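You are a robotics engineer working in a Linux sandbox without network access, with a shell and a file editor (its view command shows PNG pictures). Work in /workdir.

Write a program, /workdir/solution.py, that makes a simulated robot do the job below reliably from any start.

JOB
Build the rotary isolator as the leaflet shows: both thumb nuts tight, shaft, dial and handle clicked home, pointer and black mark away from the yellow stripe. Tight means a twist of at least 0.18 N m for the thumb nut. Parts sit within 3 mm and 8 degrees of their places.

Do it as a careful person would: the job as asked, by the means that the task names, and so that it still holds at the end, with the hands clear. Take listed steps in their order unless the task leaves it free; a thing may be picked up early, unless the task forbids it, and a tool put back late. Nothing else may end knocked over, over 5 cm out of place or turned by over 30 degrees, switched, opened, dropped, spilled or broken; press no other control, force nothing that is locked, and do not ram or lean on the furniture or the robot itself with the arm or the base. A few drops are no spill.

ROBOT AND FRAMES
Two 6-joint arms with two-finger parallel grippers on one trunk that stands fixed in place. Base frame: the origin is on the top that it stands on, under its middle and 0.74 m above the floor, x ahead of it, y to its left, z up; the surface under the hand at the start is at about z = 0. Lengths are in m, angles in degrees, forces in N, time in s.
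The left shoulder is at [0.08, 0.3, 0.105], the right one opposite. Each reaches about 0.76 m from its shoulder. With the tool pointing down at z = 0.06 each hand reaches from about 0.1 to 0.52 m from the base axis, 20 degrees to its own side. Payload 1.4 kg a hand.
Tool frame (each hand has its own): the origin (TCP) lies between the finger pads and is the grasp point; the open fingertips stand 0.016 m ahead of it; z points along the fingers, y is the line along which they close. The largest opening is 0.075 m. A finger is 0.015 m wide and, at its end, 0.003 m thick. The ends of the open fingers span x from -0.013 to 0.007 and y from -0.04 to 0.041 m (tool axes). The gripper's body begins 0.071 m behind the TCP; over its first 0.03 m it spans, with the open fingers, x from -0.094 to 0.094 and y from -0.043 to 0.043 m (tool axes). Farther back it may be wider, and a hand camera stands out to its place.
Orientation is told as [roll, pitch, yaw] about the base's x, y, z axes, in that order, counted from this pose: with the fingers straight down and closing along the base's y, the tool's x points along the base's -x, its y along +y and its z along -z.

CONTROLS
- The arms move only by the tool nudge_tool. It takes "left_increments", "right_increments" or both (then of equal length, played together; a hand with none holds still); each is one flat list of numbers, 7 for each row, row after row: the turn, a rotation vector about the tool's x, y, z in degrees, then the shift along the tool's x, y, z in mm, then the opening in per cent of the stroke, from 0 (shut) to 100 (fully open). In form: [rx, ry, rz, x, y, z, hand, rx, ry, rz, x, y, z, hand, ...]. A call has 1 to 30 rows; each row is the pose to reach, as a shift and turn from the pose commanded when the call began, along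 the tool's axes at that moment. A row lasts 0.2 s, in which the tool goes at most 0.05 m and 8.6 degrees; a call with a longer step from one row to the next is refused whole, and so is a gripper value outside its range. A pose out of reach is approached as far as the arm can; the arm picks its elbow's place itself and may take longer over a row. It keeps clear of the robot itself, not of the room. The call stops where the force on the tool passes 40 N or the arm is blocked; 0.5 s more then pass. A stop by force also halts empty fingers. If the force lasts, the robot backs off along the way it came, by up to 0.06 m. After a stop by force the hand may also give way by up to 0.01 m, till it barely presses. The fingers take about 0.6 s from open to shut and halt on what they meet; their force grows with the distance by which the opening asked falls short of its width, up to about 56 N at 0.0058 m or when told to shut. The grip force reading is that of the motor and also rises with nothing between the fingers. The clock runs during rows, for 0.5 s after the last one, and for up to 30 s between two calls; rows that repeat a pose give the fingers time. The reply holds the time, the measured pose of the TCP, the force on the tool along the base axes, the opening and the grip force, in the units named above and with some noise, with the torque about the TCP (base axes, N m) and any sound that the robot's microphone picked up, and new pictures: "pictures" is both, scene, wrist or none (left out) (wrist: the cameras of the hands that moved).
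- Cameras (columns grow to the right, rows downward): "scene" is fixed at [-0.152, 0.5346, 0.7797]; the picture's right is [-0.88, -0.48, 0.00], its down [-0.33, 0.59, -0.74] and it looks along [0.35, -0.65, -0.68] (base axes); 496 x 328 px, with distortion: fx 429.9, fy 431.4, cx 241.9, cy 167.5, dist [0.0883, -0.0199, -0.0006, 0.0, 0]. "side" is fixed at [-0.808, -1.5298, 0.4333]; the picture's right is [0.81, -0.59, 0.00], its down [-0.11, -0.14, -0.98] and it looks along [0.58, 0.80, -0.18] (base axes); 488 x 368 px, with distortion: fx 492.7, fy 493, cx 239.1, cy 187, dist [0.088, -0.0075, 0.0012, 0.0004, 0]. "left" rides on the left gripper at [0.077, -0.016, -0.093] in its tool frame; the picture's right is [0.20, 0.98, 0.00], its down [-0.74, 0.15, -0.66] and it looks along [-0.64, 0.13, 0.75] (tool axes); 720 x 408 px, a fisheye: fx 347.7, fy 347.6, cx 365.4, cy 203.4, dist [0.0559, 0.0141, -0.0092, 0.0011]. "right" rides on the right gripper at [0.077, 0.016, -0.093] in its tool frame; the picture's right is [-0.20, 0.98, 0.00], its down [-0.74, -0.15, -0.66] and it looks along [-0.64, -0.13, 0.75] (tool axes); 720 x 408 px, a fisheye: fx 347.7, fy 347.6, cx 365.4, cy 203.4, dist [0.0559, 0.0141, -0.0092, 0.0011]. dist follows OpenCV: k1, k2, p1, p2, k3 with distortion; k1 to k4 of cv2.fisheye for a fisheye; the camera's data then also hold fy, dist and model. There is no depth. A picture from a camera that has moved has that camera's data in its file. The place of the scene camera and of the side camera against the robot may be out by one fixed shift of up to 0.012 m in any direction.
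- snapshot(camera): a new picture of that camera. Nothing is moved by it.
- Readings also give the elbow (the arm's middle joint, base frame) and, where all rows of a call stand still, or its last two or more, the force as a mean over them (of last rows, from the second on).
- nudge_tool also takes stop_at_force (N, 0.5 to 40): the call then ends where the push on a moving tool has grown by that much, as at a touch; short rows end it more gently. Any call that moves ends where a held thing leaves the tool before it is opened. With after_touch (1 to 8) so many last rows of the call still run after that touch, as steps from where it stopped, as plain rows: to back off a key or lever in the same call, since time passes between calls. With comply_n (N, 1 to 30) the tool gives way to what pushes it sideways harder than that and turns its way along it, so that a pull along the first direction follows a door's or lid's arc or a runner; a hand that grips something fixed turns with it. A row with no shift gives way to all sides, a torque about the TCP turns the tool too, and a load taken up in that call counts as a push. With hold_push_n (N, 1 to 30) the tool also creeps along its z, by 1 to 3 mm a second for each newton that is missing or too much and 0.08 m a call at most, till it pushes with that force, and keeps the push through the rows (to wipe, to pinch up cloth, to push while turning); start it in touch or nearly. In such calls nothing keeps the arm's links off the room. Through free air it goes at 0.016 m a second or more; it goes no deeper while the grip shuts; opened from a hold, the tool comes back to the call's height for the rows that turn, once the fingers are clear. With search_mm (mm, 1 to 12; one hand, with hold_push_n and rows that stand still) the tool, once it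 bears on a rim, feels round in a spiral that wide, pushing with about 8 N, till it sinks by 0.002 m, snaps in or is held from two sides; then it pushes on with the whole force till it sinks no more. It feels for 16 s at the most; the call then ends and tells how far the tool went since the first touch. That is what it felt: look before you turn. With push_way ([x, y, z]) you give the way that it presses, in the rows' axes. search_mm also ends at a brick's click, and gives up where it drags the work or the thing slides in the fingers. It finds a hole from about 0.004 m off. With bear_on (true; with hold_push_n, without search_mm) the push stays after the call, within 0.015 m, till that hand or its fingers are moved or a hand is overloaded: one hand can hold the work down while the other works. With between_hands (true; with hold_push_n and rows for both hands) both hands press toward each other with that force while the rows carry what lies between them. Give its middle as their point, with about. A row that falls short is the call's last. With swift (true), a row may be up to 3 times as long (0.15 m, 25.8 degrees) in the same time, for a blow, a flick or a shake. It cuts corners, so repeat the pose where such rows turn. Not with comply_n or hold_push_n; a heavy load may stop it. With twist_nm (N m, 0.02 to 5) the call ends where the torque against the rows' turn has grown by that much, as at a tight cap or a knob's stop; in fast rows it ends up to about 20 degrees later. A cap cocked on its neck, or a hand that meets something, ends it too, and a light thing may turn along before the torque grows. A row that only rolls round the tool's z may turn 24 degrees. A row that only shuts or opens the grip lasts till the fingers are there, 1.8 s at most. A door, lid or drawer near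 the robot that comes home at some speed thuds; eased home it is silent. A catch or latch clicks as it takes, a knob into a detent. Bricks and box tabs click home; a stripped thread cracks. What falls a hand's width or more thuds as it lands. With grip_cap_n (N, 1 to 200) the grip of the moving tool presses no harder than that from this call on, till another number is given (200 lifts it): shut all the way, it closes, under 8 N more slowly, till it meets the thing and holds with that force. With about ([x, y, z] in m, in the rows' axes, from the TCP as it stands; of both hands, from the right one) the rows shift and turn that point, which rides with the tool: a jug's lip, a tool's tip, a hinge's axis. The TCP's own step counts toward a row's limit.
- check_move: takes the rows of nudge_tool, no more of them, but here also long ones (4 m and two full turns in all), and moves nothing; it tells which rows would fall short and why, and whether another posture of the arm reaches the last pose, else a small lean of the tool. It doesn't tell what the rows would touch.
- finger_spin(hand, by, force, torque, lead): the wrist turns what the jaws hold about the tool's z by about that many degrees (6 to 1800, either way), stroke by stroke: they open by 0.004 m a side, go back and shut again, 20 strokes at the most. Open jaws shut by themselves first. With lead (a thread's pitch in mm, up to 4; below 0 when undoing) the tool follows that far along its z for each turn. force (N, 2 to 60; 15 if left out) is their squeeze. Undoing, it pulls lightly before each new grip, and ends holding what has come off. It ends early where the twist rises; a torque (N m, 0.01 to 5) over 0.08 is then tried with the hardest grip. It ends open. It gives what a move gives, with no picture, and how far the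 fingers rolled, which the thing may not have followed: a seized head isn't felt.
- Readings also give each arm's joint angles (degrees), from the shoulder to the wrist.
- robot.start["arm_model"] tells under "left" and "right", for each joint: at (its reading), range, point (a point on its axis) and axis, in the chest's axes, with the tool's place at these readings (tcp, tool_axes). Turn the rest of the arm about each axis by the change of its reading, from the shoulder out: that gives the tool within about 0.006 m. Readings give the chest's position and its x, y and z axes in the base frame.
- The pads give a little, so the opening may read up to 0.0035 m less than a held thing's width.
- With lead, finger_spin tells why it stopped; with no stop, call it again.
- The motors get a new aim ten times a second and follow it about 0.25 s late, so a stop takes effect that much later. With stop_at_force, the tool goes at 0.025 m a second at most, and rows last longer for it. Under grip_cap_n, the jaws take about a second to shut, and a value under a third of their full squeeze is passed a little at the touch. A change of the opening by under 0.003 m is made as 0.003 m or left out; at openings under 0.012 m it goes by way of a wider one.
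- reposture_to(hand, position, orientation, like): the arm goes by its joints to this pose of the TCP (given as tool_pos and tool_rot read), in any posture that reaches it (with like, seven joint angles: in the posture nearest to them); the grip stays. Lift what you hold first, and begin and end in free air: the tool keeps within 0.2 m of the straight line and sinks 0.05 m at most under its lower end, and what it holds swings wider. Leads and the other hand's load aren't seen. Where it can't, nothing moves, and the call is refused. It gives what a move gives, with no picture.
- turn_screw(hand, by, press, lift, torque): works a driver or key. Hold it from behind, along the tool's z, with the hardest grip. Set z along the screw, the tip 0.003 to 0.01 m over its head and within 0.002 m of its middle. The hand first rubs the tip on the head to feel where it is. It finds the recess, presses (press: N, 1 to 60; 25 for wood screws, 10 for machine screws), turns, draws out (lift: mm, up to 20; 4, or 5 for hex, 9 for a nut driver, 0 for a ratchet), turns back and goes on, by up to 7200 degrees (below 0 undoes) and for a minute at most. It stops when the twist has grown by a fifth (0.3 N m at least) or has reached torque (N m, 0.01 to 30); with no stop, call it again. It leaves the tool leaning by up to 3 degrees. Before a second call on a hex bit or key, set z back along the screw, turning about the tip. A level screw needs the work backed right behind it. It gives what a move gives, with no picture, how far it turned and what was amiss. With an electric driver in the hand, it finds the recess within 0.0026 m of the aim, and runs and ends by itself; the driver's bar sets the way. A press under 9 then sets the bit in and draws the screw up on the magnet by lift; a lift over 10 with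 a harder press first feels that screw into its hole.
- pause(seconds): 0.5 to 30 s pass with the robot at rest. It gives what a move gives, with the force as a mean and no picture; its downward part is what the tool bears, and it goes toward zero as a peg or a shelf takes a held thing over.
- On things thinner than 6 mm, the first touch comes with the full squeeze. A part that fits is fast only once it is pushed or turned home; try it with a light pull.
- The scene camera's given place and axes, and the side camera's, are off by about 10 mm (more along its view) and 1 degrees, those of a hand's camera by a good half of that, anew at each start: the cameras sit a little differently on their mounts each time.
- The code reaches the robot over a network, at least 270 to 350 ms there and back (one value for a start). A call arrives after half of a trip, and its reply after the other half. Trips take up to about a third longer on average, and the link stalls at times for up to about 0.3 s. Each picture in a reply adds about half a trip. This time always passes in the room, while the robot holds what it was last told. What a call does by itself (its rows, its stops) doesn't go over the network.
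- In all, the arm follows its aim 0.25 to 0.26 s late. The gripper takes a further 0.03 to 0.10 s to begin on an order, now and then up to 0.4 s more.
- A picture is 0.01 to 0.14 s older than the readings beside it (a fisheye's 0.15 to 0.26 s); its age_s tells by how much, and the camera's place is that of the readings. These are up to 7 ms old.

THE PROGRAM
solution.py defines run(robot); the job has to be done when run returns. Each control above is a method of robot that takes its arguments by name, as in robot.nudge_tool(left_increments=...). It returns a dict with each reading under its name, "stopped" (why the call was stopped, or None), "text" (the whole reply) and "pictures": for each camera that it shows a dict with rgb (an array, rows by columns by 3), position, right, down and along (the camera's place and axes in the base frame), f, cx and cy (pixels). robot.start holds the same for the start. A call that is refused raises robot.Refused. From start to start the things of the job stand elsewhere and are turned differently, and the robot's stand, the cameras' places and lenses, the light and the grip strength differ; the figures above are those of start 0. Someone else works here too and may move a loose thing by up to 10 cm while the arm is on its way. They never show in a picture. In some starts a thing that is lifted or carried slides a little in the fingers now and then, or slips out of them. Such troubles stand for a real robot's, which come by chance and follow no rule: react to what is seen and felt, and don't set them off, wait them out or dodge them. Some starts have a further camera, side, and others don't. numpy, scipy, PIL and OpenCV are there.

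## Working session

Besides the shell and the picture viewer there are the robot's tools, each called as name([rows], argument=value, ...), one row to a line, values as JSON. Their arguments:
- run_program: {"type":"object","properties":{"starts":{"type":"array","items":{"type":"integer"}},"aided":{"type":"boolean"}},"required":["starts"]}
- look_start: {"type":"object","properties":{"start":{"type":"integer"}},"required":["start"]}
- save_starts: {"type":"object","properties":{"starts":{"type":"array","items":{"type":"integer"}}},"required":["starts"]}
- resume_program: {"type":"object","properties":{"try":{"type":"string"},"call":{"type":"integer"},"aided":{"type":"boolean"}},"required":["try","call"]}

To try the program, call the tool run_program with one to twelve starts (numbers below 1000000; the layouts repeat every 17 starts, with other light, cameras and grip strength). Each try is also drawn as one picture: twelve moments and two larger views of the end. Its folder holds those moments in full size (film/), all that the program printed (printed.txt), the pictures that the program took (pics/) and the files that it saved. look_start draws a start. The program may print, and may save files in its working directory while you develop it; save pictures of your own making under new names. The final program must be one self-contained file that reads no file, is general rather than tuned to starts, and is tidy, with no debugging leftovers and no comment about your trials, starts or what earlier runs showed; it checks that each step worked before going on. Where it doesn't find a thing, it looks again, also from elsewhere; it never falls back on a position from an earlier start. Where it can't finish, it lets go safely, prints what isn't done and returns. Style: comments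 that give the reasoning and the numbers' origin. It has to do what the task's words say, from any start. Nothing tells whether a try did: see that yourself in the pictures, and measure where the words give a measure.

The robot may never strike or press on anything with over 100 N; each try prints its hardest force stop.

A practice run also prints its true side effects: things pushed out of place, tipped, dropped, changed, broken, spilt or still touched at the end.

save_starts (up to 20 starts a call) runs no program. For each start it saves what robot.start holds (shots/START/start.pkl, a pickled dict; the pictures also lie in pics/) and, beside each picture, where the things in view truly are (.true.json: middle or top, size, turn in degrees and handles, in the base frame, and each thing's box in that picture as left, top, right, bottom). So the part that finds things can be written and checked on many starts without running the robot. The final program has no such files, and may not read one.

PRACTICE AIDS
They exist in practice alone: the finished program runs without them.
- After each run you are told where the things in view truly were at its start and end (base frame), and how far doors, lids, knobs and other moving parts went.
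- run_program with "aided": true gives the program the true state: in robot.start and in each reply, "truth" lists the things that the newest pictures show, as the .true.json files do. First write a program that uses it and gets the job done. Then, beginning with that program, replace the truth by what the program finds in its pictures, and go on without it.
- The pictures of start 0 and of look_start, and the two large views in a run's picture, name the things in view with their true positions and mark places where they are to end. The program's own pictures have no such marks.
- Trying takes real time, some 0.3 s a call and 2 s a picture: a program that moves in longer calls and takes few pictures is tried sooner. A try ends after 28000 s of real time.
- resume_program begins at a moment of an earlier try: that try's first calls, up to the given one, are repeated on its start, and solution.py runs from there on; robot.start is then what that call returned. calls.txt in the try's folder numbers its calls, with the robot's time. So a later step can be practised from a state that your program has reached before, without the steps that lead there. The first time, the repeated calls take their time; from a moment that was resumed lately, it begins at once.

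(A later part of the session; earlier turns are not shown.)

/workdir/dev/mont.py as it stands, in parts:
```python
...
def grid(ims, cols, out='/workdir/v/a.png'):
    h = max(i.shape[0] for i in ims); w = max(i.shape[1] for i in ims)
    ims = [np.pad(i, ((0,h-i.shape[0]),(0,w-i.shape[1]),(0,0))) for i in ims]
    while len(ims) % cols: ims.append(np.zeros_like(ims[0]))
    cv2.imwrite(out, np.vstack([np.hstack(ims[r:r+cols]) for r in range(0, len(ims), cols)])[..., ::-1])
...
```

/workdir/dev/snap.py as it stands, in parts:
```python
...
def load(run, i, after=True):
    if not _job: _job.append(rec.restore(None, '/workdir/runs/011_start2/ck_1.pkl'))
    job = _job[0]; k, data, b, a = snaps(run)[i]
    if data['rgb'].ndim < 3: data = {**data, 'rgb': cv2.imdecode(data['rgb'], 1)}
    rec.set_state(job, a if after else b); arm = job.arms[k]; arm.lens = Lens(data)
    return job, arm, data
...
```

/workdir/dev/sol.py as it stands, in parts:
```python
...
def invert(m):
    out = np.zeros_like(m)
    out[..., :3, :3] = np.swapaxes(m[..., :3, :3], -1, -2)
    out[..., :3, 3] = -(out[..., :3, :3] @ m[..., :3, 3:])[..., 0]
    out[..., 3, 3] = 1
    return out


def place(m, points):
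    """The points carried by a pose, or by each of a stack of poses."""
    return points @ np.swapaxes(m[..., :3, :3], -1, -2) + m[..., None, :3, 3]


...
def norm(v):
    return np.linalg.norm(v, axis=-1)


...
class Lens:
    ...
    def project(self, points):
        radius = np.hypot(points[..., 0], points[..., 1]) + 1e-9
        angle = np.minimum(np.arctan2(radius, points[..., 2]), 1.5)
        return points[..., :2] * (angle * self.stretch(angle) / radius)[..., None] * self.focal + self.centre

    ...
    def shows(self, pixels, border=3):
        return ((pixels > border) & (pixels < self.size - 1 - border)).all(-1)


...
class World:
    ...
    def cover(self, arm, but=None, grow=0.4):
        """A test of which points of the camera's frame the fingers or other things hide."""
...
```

```bash
cd /workdir/runs/049_start123; sed -n 2750,2790p dev.txt | cut -c1-150; sed -n 3181,3260p dev.txt | grep -v "^check" | cut -c1-150 | grep "PIC\|nut"; cat ../../dev/t66.py; cat ../../dev/snap.py
```

```text
CHECKPOINT 11 840
STEP  nut 0
fetch  nut ((0.0, 90, 0, 0, 0, 0), np.float64(1.1))
check  every row is in reach
PIC 221 call 843
  nut            r m=0.73 e=0.85 b=0.65 k=0.52 n=122 r=285 1.45 1.0
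  nut            r m=0.75 e=0.74 b=0.83 k=0.66 n=117 r=161 0.91 1.0
check  every row is in reach
settle  1.37 [-0.08  1.12 -1.72 -0.19  0.26  0.01]
PIC 222 call 846
  nut            r m=0.72 e=0.85 b=0.65 k=0.52 n=122 r=278 1.03 1.0
  nut            r m=0.73 e=0.67 b=0.86 k=0.69 n=117 r=146 4.02 1.0
settle  0.59 [-0.39  0.07 -0.84 -0.18 -0.18 -0.17]
shut  23.8 59.6
PIC 223 call 849
slides  [0.76 0.71 0.71]
  nut            r m=0.68 e=0.71 b=0.71 k=0.57 n=83 r=133 0.79 0.71
  nut            r m=0.72 e=0.85 b=0.65 k=0.52 n=122 r=280 2.92 1.0
held  [  0.56  -0.12  21.   127.59 126.97  -0.13]
check  every row is in reach
CALL 851 1753.5 stopped in row 8 (right hand): the held thing left the tool; the commanded pose is now the measured one
TROUBLE  the right arm was stopped: stopped in row 8 (right hand): the held thing left the tool; the commanded pose is now the measured one
STEP  nut 1
fetch  nut ((0.0, 120, 0, 0, 0, 0), np.float64(1.0))
check  every row is in reach
PIC 224 call 853
  nut            r m=0.77 e=0.75 b=0.85 k=0.68 n=117 r=160 1.17 1.0
check  every row is in reach
settle  1.41 [-0.84 -0.93 -1.08  0.02 -0.27  0.2 ]
PIC 225 call 856
  nut            r m=0.76 e=0.72 b=0.87 k=0.70 n=117 r=145 1.86 1.0
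settle  0.42 [-0.21  0.26 -0.65  0.13 -0.07  0.01]
shut  23.8 60.2
PIC 226 call 859
slides  [0.74 0.71 0.7 ]
  nut            r m=0.66 e=0.69 b=0.68 k=0.55 n=82 r=132 0.46 0.7
held  [   0.42   -0.11   20.05  -90.49 -155.54    0.15]
check  every row is in reach
PIC 227 call 862
  nut            r m=0.74 e=0.69 b=0.85 k=0.68 n=82 r=132 0.43 0.7
  end plate      r m=0.78 e=0.70 b=0.94 k=0.75 n=293 r=148 1.38 0.71
STEP  nut 0
PIC 278 call 1016
  nut            r m=0.88 e=0.87 b=0.98 k=0.78 n=38 r=317 1.17 0.31
  new nut        r m=0.56 e=0.35 b=0.83 k=0.66 n=111 r=396 0.0 [355.  41.   0.]
  new nut        r m=0.37 e=0.36 b=0.41 k=0.33 n=92 r=519 0.0 [  97. -208.    0.]
  new nut        r m=0.28 e=0.32 b=0.27 k=0.21 n=117 r=368 0.0 [ 427. -250.    0.]
PIC 279 call 1018
  nut            r m=0.80 e=0.75 b=0.92 k=0.74 n=104 r=280 4.62 0.85
  new nut        r m=0.53 e=0.23 b=0.90 k=0.72 n=99 r=283 0.0 [ 196. -244.    0.]
  new nut        r m=0.42 e=0.27 b=0.63 k=0.50 n=104 r=333 0.0 [  88. -373.    0.]
  new nut        r m=0.41 e=0.13 b=0.75 k=0.60 n=122 r=497 0.0 [ 169. -673.    0.]
  new nut        r m=0.40 e=0.47 b=0.35 k=0.28 n=122 r=331 0.0 [ 436. -247.    0.]
PIC 280 call 1020
  nut            r m=0.76 e=0.74 b=0.85 k=0.68 n=101 r=382 2.47 0.83
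PIC 281 call 1023
  nut            r m=0.83 e=0.82 b=0.92 k=0.74 n=115 r=277 2.52 0.94
  new nut        r m=0.52 e=0.26 b=0.85 k=0.68 n=119 r=414 0.0 [  97. -214.    0.]
  new nut        r m=0.56 e=0.28 b=0.92 k=0.73 n=95 r=270 0.0 [ 391. -340.    0.]
  new nut        r m=0.38 e=0.40 b=0.38 k=0.31 n=117 r=263 0.0 [ 433. -247.    0.]
PIC 282 call 1025
  nut            r m=0.74 e=0.73 b=0.81 k=0.65 n=79 r=416 1.31 0.68
  new nut        r m=0.61 e=0.38 b=0.91 k=0.73 n=97 r=290 0.0 [ 118. -463.    0.]
  new nut        r m=0.55 e=0.34 b=0.82 k=0.66 n=79 r=361 0.0 [  94. -223.    0.]
  new nut        r m=0.45 e=0.62 b=0.31 k=0.25 n=122 r=431 0.0 [ 442. -244.    0.]
  new nut        r m=0.52 e=0.23 b=0.89 k=0.71 n=122 r=395 0.0 [ 193. -673.    0.]
  new nut        r m=0.46 e=0.31 b=0.65 k=0.52 n=117 r=392 0.0 [ 241. -673.    0.]
PIC 283 call 1028
  new nut        r m=0.49 e=0.19 b=0.85 k=0.68 n=122 r=370 0.0 [100. 227.   0.]
  new nut        r m=0.53 e=0.19 b=0.94 k=0.76 n=109 r=516 0.0 [  91. -199.    0.]
  new nut        r m=0.53 e=0.33 b=0.79 k=0.63 n=95 r=313 0.0 [403.  74.   0.]
  new nut        r m=0.63 e=0.47 b=0.85 k=0.68 n=50 r=381 0.0 [106. 269.   0.]
  new nut        r m=0.54 e=0.22 b=0.94 k=0.75 n=95 r=468 0.0 [580. 383.   0.]
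  new nut        r m=0.42 e=0.16 b=0.75 k=0.60 n=117 r=442 0.0 [532. 371.   0.]
PIC 284 call 1030
  new nut        r m=0.43 e=0.20 b=0.72 k=0.57 n=122 r=336 0.0 [  88. -202.    0.]
  new nut        r m=0.52 e=0.17 b=0.93 k=0.75 n=106 r=367 0.0 [ 367. -259.    0.]
  new nut        r m=0.54 e=0.24 b=0.91 k=0.73 n=102 r=366 0.0 [ 343. -271.    0.]
  new nut        r m=0.45 e=0.40 b=0.54 k=0.43 n=87 r=425 0.0 [  94. -367.    0.]
PIC 285 call 1033
  new nut        r m=0.53 e=0.31 b=0.81 k=0.65 n=90 r=357 0.0 [  49. -376.    0.]
  new nut        r m=0.52 e=0.40 b=0.70 k=0.56 n=103 r=320 0.0 [ 232. -283.    0.]
"""lying shaft, offline planning"""
import sys, time, rec, fake
from sol import *
for path in sys.argv[1:]:
  for seed in range(3):
    job, R = fake.fake('/workdir/runs/' + path + '/ck_e.pkl'); rec.OUT[0] = open(f'/tmp/lie_{path}_{seed}.txt', 'w'); t0 = time.time()
    rng = np.random.default_rng(seed); shaft = job.things[1]
    for _ in range(100):
        at = rng.choice(job.free_places(shaft)) @ shift(-45) @ fallen_shaft(rng.integers(2))
        if min(job.part_gap((invert(o.world) @ at)[None], shaft.shape, o.shape)[0] for o in job.found() if o is not shaft) > 2: break
    job.put_on_table(shaft, at, 1, 1)
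    try: job.persist('shaft', lambda: job.carry_out(job.steps[0])); r = 'ok'
    except Trouble as e: r = str(e)
    rec.OUT[0].close()
    print(path, seed, at[:2, 3].round(), r, R.calls, f'{time.time() - t0:.0f}s', [l[:60].strip()[12:] for l in open(f'/tmp/lie_{path}_{seed}.txt') if l.startswith('move')], flush=True)
"""snap.py RUN i,j,.. [crop x0,y0,x1,y1 (upright)] [scale] [n = no overlay]: pictures with the filter's outlines"""
import sys, pickle, glob, rec, mont, sol
from sol import *
_c = {}
def snaps(run):
    if run not in _c:
        _c.clear(); out = []; f = open(f'/workdir/runs/{run}/snaps.pkl', 'rb')
        while True:
            try: out.append(pickle.load(f))
            except EOFError: break
        _c[run] = out[0] if isinstance(out[0], list) else out
    return _c[run]
_job = []
def load(run, i, after=True):
    if not _job: _job.append(rec.restore(None, '/workdir/runs/011_start2/ck_1.pkl'))
    job = _job[0]; k, data, b, a = snaps(run)[i]
    if data['rgb'].ndim < 3: data = {**data, 'rgb': cv2.imdecode(data['rgb'], 1)}
    rec.set_state(job, a if after else b); arm = job.arms[k]; arm.lens = Lens(data)
    return job, arm, data
def overlay(job, arm, data, crop, s, draw=True):
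    x0, y0, x1, y1 = crop; im = cv2.resize(data['rgb'][::-1, ::-1][y0:y1, x0:x1], None, fx=s, fy=s, interpolation=cv2.INTER_CUBIC)
    class P: lens = arm.lens
    for t in job.found() if draw else []:
        view = job.expect(arm, t)[0]
        if view[2, 3] < 0: continue
        sight = Sight(P, t.shape, view, job.cover(arm, t), most=5000)
        if len(sight.edges):
            for u, v in ((arm.lens.size - 1 - sight.outline(view)[1] - [x0, y0] + .5) * s - .5):
                cv2.circle(im, (int(u * 8), int(v * 8)), 7, (255, 0, 255) if t.parent is arm else (0, 255, 255) if t.parent else (255, 255, 0), -1, cv2.LINE_AA, 3)
    return im
if __name__ == '__main__':
    a = sys.argv; crop = tuple(map(int, a[3].split(','))) if len(a) > 3 else (0, 0, 720, 408); s = float(a[4]) if len(a) > 4 else 1
    ims = [overlay(*load(a[1], int(i)), crop, s, len(a) < 6) for i in a[2].split(',')]
    mont.grid(ims, max(1, min(len(ims), 1500 // ims[0].shape[1]))); print(len(snaps(a[1])))
```

```bash
cd /workdir/dev; export OMP_NUM_THREADS=1; cat > t73.py <<'EOF'
import sys, snap, mont
from sol import *
run='049_start123'; ims=[]
for i in range(278, 330):
    job, arm, data = snap.load(run, i)
    p = place(invert(arm.tool @ arm.mount), np.array([[423., -251, 12]]))
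    if p[0,2] <= 0 or norm(p)[0] > 400: continue
    px = arm.lens.project(p)[0]
    if not arm.lens.shows(px[None], 25)[0] or job.cover(arm)(p)[0]: continue
    u, v = px.round().astype(int)
    im = cv2.resize(data['rgb'][v-24:v+24, u-24:u+24][::-1, ::-1], None, fx=4, fy=4, interpolation=cv2.INTER_CUBIC).copy()
    cv2.putText(im, f'{i} {norm(p)[0]:.0f}', (2, 14), 0, 0.5, (255, 255, 0), 1); ims.append(im)
mont.grid(ims[:21], 7); print(len(ims))
EOF
python t73.py; sed -n 1,236p src/d_picture.py | cut -c1-170
```

```text
20


# --------------------------------------------------------------------------- pictures

class Lens:
    """OpenCV's fisheye model of a hand camera."""

    def __init__(self, data):
        self.focal, self.centre = np.array([data["f"], data["fy"]]), np.array([data["cx"], data["cy"]])
        self.k, self.size = np.array(data["dist"]), np.array(data["rgb"].shape[1::-1])

    def stretch(self, angle):
        a2, k = angle * angle, self.k
        return 1 + a2 * (k[0] + a2 * (k[1] + a2 * (k[2] + a2 * k[3])))

    def project(self, points):
        radius = np.hypot(points[..., 0], points[..., 1]) + 1e-9
        angle = np.minimum(np.arctan2(radius, points[..., 2]), 1.5)
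        return points[..., :2] * (angle * self.stretch(angle) / radius)[..., None] * self.focal + self.centre

    def rays(self, pixels):
        flat = (np.asarray(pixels, float) - self.centre) / self.focal
        angle = radius = norm(flat) + 1e-9
        for _ in range(6):
            angle = radius / self.stretch(angle)
        return np.concatenate([flat * (np.sin(angle) / radius)[..., None], np.cos(angle)[..., None]], -1)

    def shows(self, pixels, border=3):
        return ((pixels > border) & (pixels < self.size - 1 - border)).all(-1)


# A colour is the logarithms of red/green, blue/green and brightness, less those of the table
# nearby, which takes out light and colour cast.  Listed are middle and spread of each paint.
COLOURS = {
    "white": ((0.20, 0.15, 0.15), (0.14, 0.14, 0.35)), "grey": ((0.17, 0.18, -0.15), (0.14, 0.14, 0.35)),
    "black": ((0.17, 0.16, -1.00), (0.16, 0.16, 0.45)), "ink": ((0.30, 0.10, -0.70), (0.25, 0.25, 0.80)),
    "brown": ((0.60, -0.10, -0.60), (0.22, 0.22, 0.50)), "red": ((1.15, 0.15, -0.55), (0.50, 0.20, 0.55)),
    "orange": ((0.75, -0.75, -0.30), (0.28, 0.45, 0.55)), "copper": ((0.75, -0.60, -0.40), (0.35, 0.45, 0.70)),
    "blue": ((-0.10, 0.40, -0.25), (0.18, 0.18, 0.45)), "yellow": ((0.35, -0.80, -0.20), (0.20, 0.40, 0.50)),
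    "rivet": ((0.25, 0.10, 0.10), (0.20, 0.20, 0.60)), "brass": ((0.40, -0.50, -0.50), (0.30, 0.40, 0.80)),
    "any": ((0, 0, 0), (9, 9, 9)),
}
PAD = 100                                       # pixels round the maps, for shifted look-ups
EDGE_WAYS = 8


def sample(image, pixels, how=cv2.INTER_LINEAR):
    pixels = pixels.astype(np.float32)
    return cv2.remap(image, pixels[..., 0], pixels[..., 1], how, borderMode=cv2.BORDER_REPLICATE)


class Picture:
    """A hand camera's picture with maps of its colours and of its edges by direction."""

    def __init__(self, data):
        self.lens, self.rgb = Lens(data), data["rgb"].astype(np.float32)
        smooth = cv2.GaussianBlur(self.rgb, (0, 0), 0.8)
        logs = np.log(smooth + 12)
        tint, light = logs[..., ::2] - logs[..., 1:2], logs.mean(2)
        # Under any cast the table has some 20 % more green than it has red and blue.
        green = (tint.sum(2) < -0.2) & (np.abs(tint[..., 0] - tint[..., 1]) < 0.45) & (light > 4.3)
        tint -= np.median(tint[green], axis=0) if green.sum() > 500 else -0.2
        self.table = (norm(tint) < 0.11) & (light > 3.9)
        weight = cv2.resize(self.table.astype(np.float32), None, fx=0.125, fy=0.125, interpolation=cv2.INTER_AREA)
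        lit = cv2.resize(light * self.table, weight.shape[::-1], interpolation=cv2.INTER_AREA)
        usual = lit.sum() / (weight.sum() + 1e-6)
        nearby = (cv2.GaussianBlur(lit, (0, 0), 4) + 0.02 * usual) / (cv2.GaussianBlur(weight, (0, 0), 4) + 0.02)
        self.colours = np.dstack([tint, light - cv2.resize(nearby, light.shape[::-1])])
        gx, gy = cv2.Sobel(smooth, -1, 1, 0) / 8, cv2.Sobel(smooth, -1, 0, 1) / 8
        xx, xy, yy = (gx * gx).sum(2), (gx * gy).sum(2), (gy * gy).sum(2)
        self.layers = {}
        ways = np.arange(EDGE_WAYS) * np.pi / EDGE_WAYS
        across = [np.sqrt(np.maximum(c * c * xx + 2 * c * s * xy + s * s * yy, 0))
                  for c, s in zip(np.cos(ways).tolist(), np.sin(ways).tolist())]
        for k in range(EDGE_WAYS):
            sharp = cv2.dilate(np.maximum(across[k] - across[k - EDGE_WAYS // 2], 0), np.ones((2, 2)))
            self.layers[k] = np.pad(sharp / (sharp + 5), PAD, constant_values=0.2)

    def likeness(self, colour):
        """How well each pixel matches a paint, 0 to 1."""
        if colour not in self.layers:
            middle, spread = np.float32(COLOURS[colour])
            off = (((self.colours - middle) / spread) ** 2).sum(2)
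            self.layers[colour] = np.pad(~self.table / (1 + (off / 3) ** 2), PAD, constant_values=0.3)
        return self.layers[colour][PAD:-PAD, PAD:-PAD]

    def look_up(self, keys, pixels, shifts):
        """Mean of the named maps at the pixels, for each shift of them all."""
        width = self.rgb.shape[1] + 2 * PAD
        cells, moves = (pixels.round().astype(int) + PAD) @ [1, width], shifts @ [1, width]
        total = np.zeros(len(shifts))
        for key in np.unique(keys).tolist():
            if key not in self.layers:
                self.likeness(key)
            total += self.layers[key].ravel()[cells[keys == key, None] + moves].sum(0)
        return total / max(len(keys), 1)

    def edges_near(self, pixels, normals, reach):
        """Offset along each normal to the likeliest edge within reach, and its contrast."""
        steps = np.arange(-reach - 1.5, reach + 1.51, 0.5)
        line = pixels[:, None] + steps[:, None] * normals[:, None]
        beside = normals[:, None, ::-1] * [-1, 1]
        profile = sum(sample(self.rgb, line + a * beside, cv2.INTER_CUBIC) for a in (-1.5, -0.5, 0.5, 1.5)) / 4
        slope = norm(profile[:, 3:] + profile[:, 2:-1] - profile[:, 1:-2] - profile[:, :-3]) / 2
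        steps = (steps[3:] + steps[:-3]) / 2
        peak = (slope[:, 1:-1] >= slope[:, 2:]) & (slope[:, 1:-1] > slope[:, :-2])
        merit = peak * np.sqrt(slope[:, 1:-1]) * np.exp(-0.5 * (steps[1:-1] / (0.6 * reach)) ** 2)
        best, row = merit.argmax(1) + 1, np.arange(len(pixels))
        a, b, c = slope[row, best - 1], slope[row, best], slope[row, best + 1]
        found = merit.max(1) > 0
        return found * (steps[best] + 0.25 * (a - c) / np.minimum(a - 2 * b + c, -1e-6)), found * b


class Sight:
    """What a picture should show of a shape that stands at `view` in the camera's frame.
    `hidden` tells which points of that frame other things cover."""

    def __init__(self, picture, shape, view, hidden, most=500):
        self.picture, self.shape, self.view, self.hidden = picture, shape, view, hidden
        eye = invert(view)[:3, 3]
        edges, skin = shape.edges_seen_from(eye), shape.skin_seen_from(eye)
        skin = skin[shape.skin_colours[skin] != "steel"]        # steel mirrors what is round it
        edges = edges[::len(edges) // most + 1]
        skin = skin[shape.marked[skin] | (np.arange(len(skin)) % (2 * len(skin) // most + 1) == 0)]
        points = place(view, np.vstack([shape.points[edges], shape.skin[skin]]))
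        clear = picture.lens.shows(picture.lens.project(points))
        clear[clear] = ~hidden(points[clear])
        self.edges, self.skin = edges[clear[:len(edges)]], skin[clear[len(edges):]]
        self.share, self.shows_marks = len(self.edges) / max(len(edges), 1), shape.marked[self.skin].sum() > 3

    def outline(self, view):
        """Edge points in the camera's frame, their pixels and the edges' normals there."""
        points = place(view, self.shape.points[self.edges])
        pixels = self.picture.lens.project(points)
        way = self.picture.lens.project(points + 0.1 * self.shape.ways[self.edges] @ view[:3, :3].T) - pixels
        return points, pixels, way[:, ::-1] * [1, -1] / (norm(way)[:, None] + 1e-9)

    def merits(self, view, shifts):
        """Agreement of edges, of the body's colour and of the marks, for each shift in pixels."""
        picture, shape, limit = self.picture, self.shape, self.picture.lens.size - 1
        _, pixels, normals = self.outline(view)
        ways = (np.arctan2(normals[:, 1], normals[:, 0]) * EDGE_WAYS / np.pi).round().astype(int) % EDGE_WAYS
        edges = picture.look_up(ways, pixels.clip(0, limit), shifts)
        pixels = picture.lens.project(place(view, shape.skin[self.skin])).clip(0, limit)
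        colours, marked = shape.skin_colours[self.skin], shape.marked[self.skin]
        body = picture.look_up(colours[~marked], pixels[~marked], shifts) if (~marked).sum() > 3 else edges + 0.1
        marks = picture.look_up(colours[marked], pixels[marked], shifts) if self.shows_marks else 0.8 * body
        return edges, body, marks

    def slide(self, view, reach):
        """The best of the views shifted across the picture by up to `reach` pixels, with its merit."""
        best, reach = np.zeros(2, int), min(int(reach), PAD - 5)
        for span, step in ((reach, 3), (2, 1)) if reach > 6 else ((reach, 1),):
            line = np.arange(-(span // step), span // step + 1) * step
            shifts = best + np.stack(np.meshgrid(line, line), -1).reshape(-1, 2)
            edges, body, marks = self.merits(view, shifts)
            merit = 0.5 * edges + 0.35 * body + 0.15 * marks
            best = shifts[merit.argmax()]
        middle = self.outline(view)[1].mean(0)
        a, b = self.picture.lens.rays([middle, middle + best])
        moved = pose(at=(b - a) * norm(place(view, self.shape.points[self.edges]).mean(0))) @ view
        return merit.max(), moved

    def rates(self, view, points, pixels, directions):
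        """Motion of the pixels along these directions for each part of a twist of the shape."""
        project = self.picture.lens.project
        pull = np.stack([((project(points + 0.01 * a) - pixels) * directions).sum(1) / 0.01 for a in view[:3, :3].T], 1)
        return np.c_[pull, np.cross(self.shape.points[self.edges], pull)]


class Fit:
    """A pose fitted to the edges of a picture, from `start`, drawn toward `expected` as the
    covariance says.  `offset` and `noise` are what the edges alone tell, against `expected`."""

    def __init__(self, sight, start, expected, covariance, reaches=(5, 4, 3, 2, 2)):
        view, stiffness = start, np.linalg.inv(covariance)
        self.merit = self.grade = self.edge_merit = self.body_merit = self.mark_merit = 0.0
        for turn, reach in enumerate(reaches):
            if turn in (0, 3):
                sight = Sight(sight.picture, sight.shape, view, sight.hidden)
            if len(sight.edges) < 15:
                return
            points, pixels, normals = sight.outline(view)
            off, contrast = sight.picture.edges_near(pixels, normals, reach)
            rates, lone = sight.rates(view, points, pixels, normals), self.lone(pixels, normals)
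            trust, scale = lone * contrast ** 2 / (contrast ** 2 + 50), max(0.35, reach / 5)
            offset, step = untwist(invert(expected) @ view), np.zeros(6)
            for _ in range(4):
                weight = trust / (1 + ((off - rates @ step) / scale) ** 2) / (2 * scale) ** 2
                information, pull = (rates.T * weight) @ rates, (rates.T * weight) @ off
                step = np.linalg.solve(information + stiffness, pull - stiffness @ offset)
            view = view @ twist(step)
        loose = np.linalg.inv(information + np.diag(spreads(100, 60) ** -2))
        self.view, self.sight, self.expected = view, sight, expected
        self.offset = offset + step + loose @ (pull - information @ step)
        # Errors along one edge go together, and the shapes are true to about 0.1 mm.
        ray = view[:3, :3].T @ view[:3, 3]
        self.noise = 3 * loose + np.diag(spreads(0.08, 0.15) ** 2)
        self.noise[:3, :3] += np.outer(ray, ray) * 0.003 ** 2
        self.edge_merit = (trust * np.exp(-(off - rates @ step) ** 2)).sum() / max(lone.sum(), 1)
        _, self.body_merit, self.mark_merit = (m[0] for m in sight.merits(view, np.zeros((1, 2), int)))
        self.merit = 0.5 * self.edge_merit + 0.3 * self.body_merit + 0.2 * self.mark_merit
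        self.grade = 0.6 * self.edge_merit + 0.4 * self.body_merit     # for parts in shadow, whose marks fade

    @staticmethod
    def lone(pixels, normals):
        """Edge points with no parallel edge so near that the two would blur into one."""
        a, b = cKDTree(pixels).query_pairs(4.0, output_type="ndarray").T
        apart = np.abs(((pixels[a] - pixels[b]) * normals[a]).sum(1))
        beside = np.abs(((pixels[a] - pixels[b]) * normals[b]).sum(1))
        close = (np.abs((normals[a] * normals[b]).sum(1)) > 0.95) & (np.minimum(apart, beside) > 0.7) & (apart < 2.3)
        out = np.ones(len(pixels), bool)
        out[a[close]] = out[b[close]] = False
        return out


class FingerOutline:
    """The edges of the open fingers that their own camera sees, as measured in pictures; they
    stand in for a Shape, to find where the camera sits on the hand."""

    LINES = (((5.1, 0, 16), (5.6, 3, 17.2)), ((5.6, 3, 17.2), (5.8, 7.8, -11)), ((5.8, 7.8, -11), (6, 21.8, -45)),
             ((5.1, 0, 16), (6.3, 3.15, -50)), ((5.1, 0, 16), (-6.7, 0.3, 16)),
             ((-6.7, 0.3, 16), (-28.7, 1, -9)), ((-28.7, 1, -9), (-52.3, 2.8, -35)))

    def __init__(self, opening):
        lines = [(np.array(line) + [0, opening / 2 - 0.3, 0]) * [1, s, 1] for line in self.LINES for s in (1, -1)]
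        rows = [(p, (b - a) / norm(b - a)) for a, b in lines for p in along(a, b, 2.0)]
        self.points, self.ways = map(np.array, zip(*rows))
        self.skin = np.array([(5.7, s * (opening / 2 + 3.5), z) for z in range(-30, 0, 3) for s in (1, -1)])
        self.skin_colours, self.marked = np.full(len(self.skin), "black"), np.zeros(len(self.skin), bool)

    def edges_seen_from(self, eye):
        return np.arange(len(self.points))

    def skin_seen_from(self, eye):
        return np.arange(len(self.skin))
```

View /workdir/v/a.png

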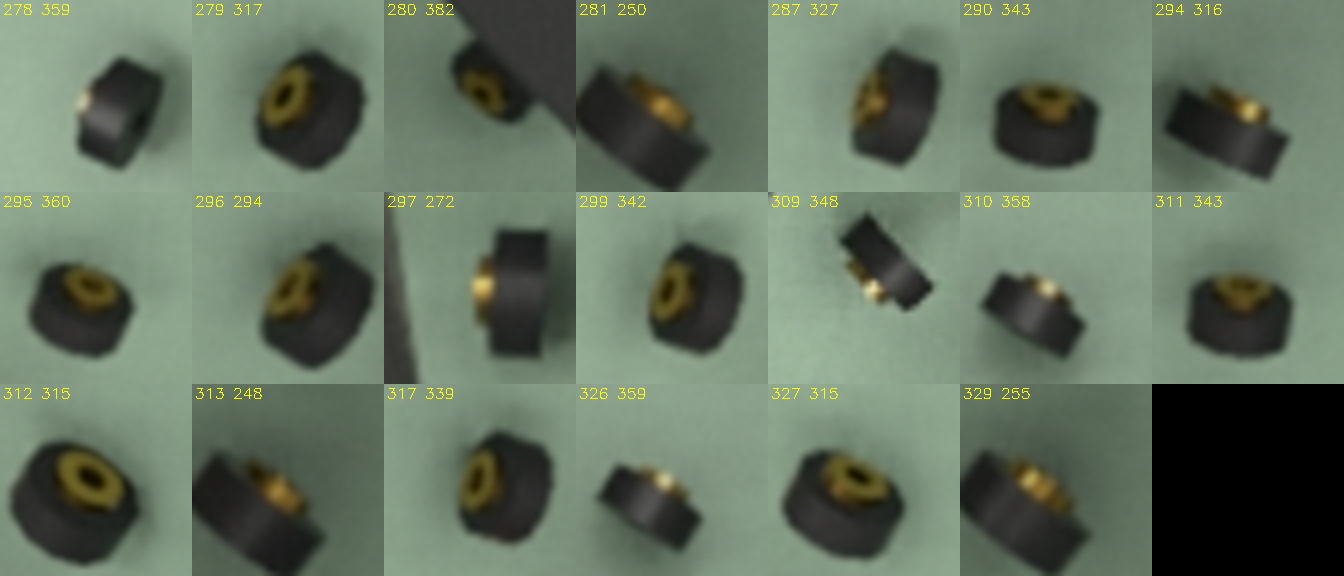

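```bash
cd /workdir/dev; cat > t74.py <<'EOF'
import glob, re, collections
out=collections.defaultdict(list)
for d in sorted(glob.glob('/workdir/runs/0[2-4]*_start*')):
    try: lines=open(d + '/dev.txt').read().split('\n')
    except Exception: continue
    step=None
    for i,l in enumerate(lines):
        if l.startswith('STEP'): step=' '.join(l.split()[1:-1])
        if l.startswith('TROUBLE') and ('left the tool' in l or 'slipped' in l):
            res='?'
            for m in lines[i+1:]:
                if m.startswith('STEP') and ' '.join(m.split()[1:-1])!=step: res='ok'; break
                if 'nowhere' in m: res='LOST'; break
            if res=='?' and any(m.startswith('fitted') for m in lines[i+1:]): res='ok'
            out[step.split()[-1]].append((d[-14:].split('/')[-1].replace('_start',':'),res))
for k,v in out.items(): print(k, collections.Counter(r for _,r in v), [d for d,r in v if r!='ok'])
EOF
python t74.py; grep -n "def lay" -A25 exps.py
```

```text
deck Counter({'ok': 11, '?': 1}) ['036:49']
bridge Counter({'ok': 5}) []
cam Counter({'ok': 4}) []
handle Counter({'ok': 1}) []
plate Counter({'ok': 1}) []
nut Counter({'ok': 1, 'LOST': 1}) ['049:123']
shaft Counter({'LOST': 1, '?': 1}) ['043:86', '046:86']
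get Counter({'ok': 1}) []
166:def lay(job, R):
167-    """drop the shaft on purpose, then recover"""
168-    step, arm = job.steps[0], job.fitter
169-    job.persist('get', lambda: job.fetch(step)); thing = arm.held
170-    rng = np.random.default_rng(int(arm.q[0] * 1e6) % 1000)
171-    for _ in range(60):
172-        places = job.free_places(thing)
173-        at = rng.choice(places)
174-        if min(job.part_gap((invert(o.world) @ at @ shift(x=s))[None], thing.shape, o.shape)[0] for o in job.found() if o is not thing for s in (-60, 0, 60)) < 20: continue
175-        goal = at @ shift(z=30) @ pose((0, 28 * DEG, 0)) @ invert(thing.pose)
176-        q, ok = arm.approach(goal)
177-        if ok and job.gap(arm, q[None])[0] > 10: break
178-    job.travel(arm, goal)
179-    arm.play(arm.q[None], still=5, opening=40.0); job.lose(thing); rec.say('DROPPED', at[:2, 3])
180-    job.slide(arm, shift(z=60) @ arm.tool)
181-    job.persist('shaft', lambda: job.carry_out(step)); job.done += 1
182-    job.wind_up()
183-def refit(job, R):
184-    """every part that is not snapped is taken off the base again once, and fitted anew"""
185-    for step in job.steps:
186-        if step.kind in ('brown deck', 'grey deck', 'cam', 'end plate', 'nut') and job.done not in (5, 12):
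187-            job.take_stock()
188-            job.persist(step.kind, lambda: job.fit(job.fitter, step, job.fetch(step)))
189-            job.look(job.fitter); step.thing = None; rec.say('REFIT', step.kind)
190-        job.persist(step.kind, lambda: job.carry_out(step)); job.done += 1; rec.checkpoint(job, f'{job.done}')
191-    job.wind_up()
```

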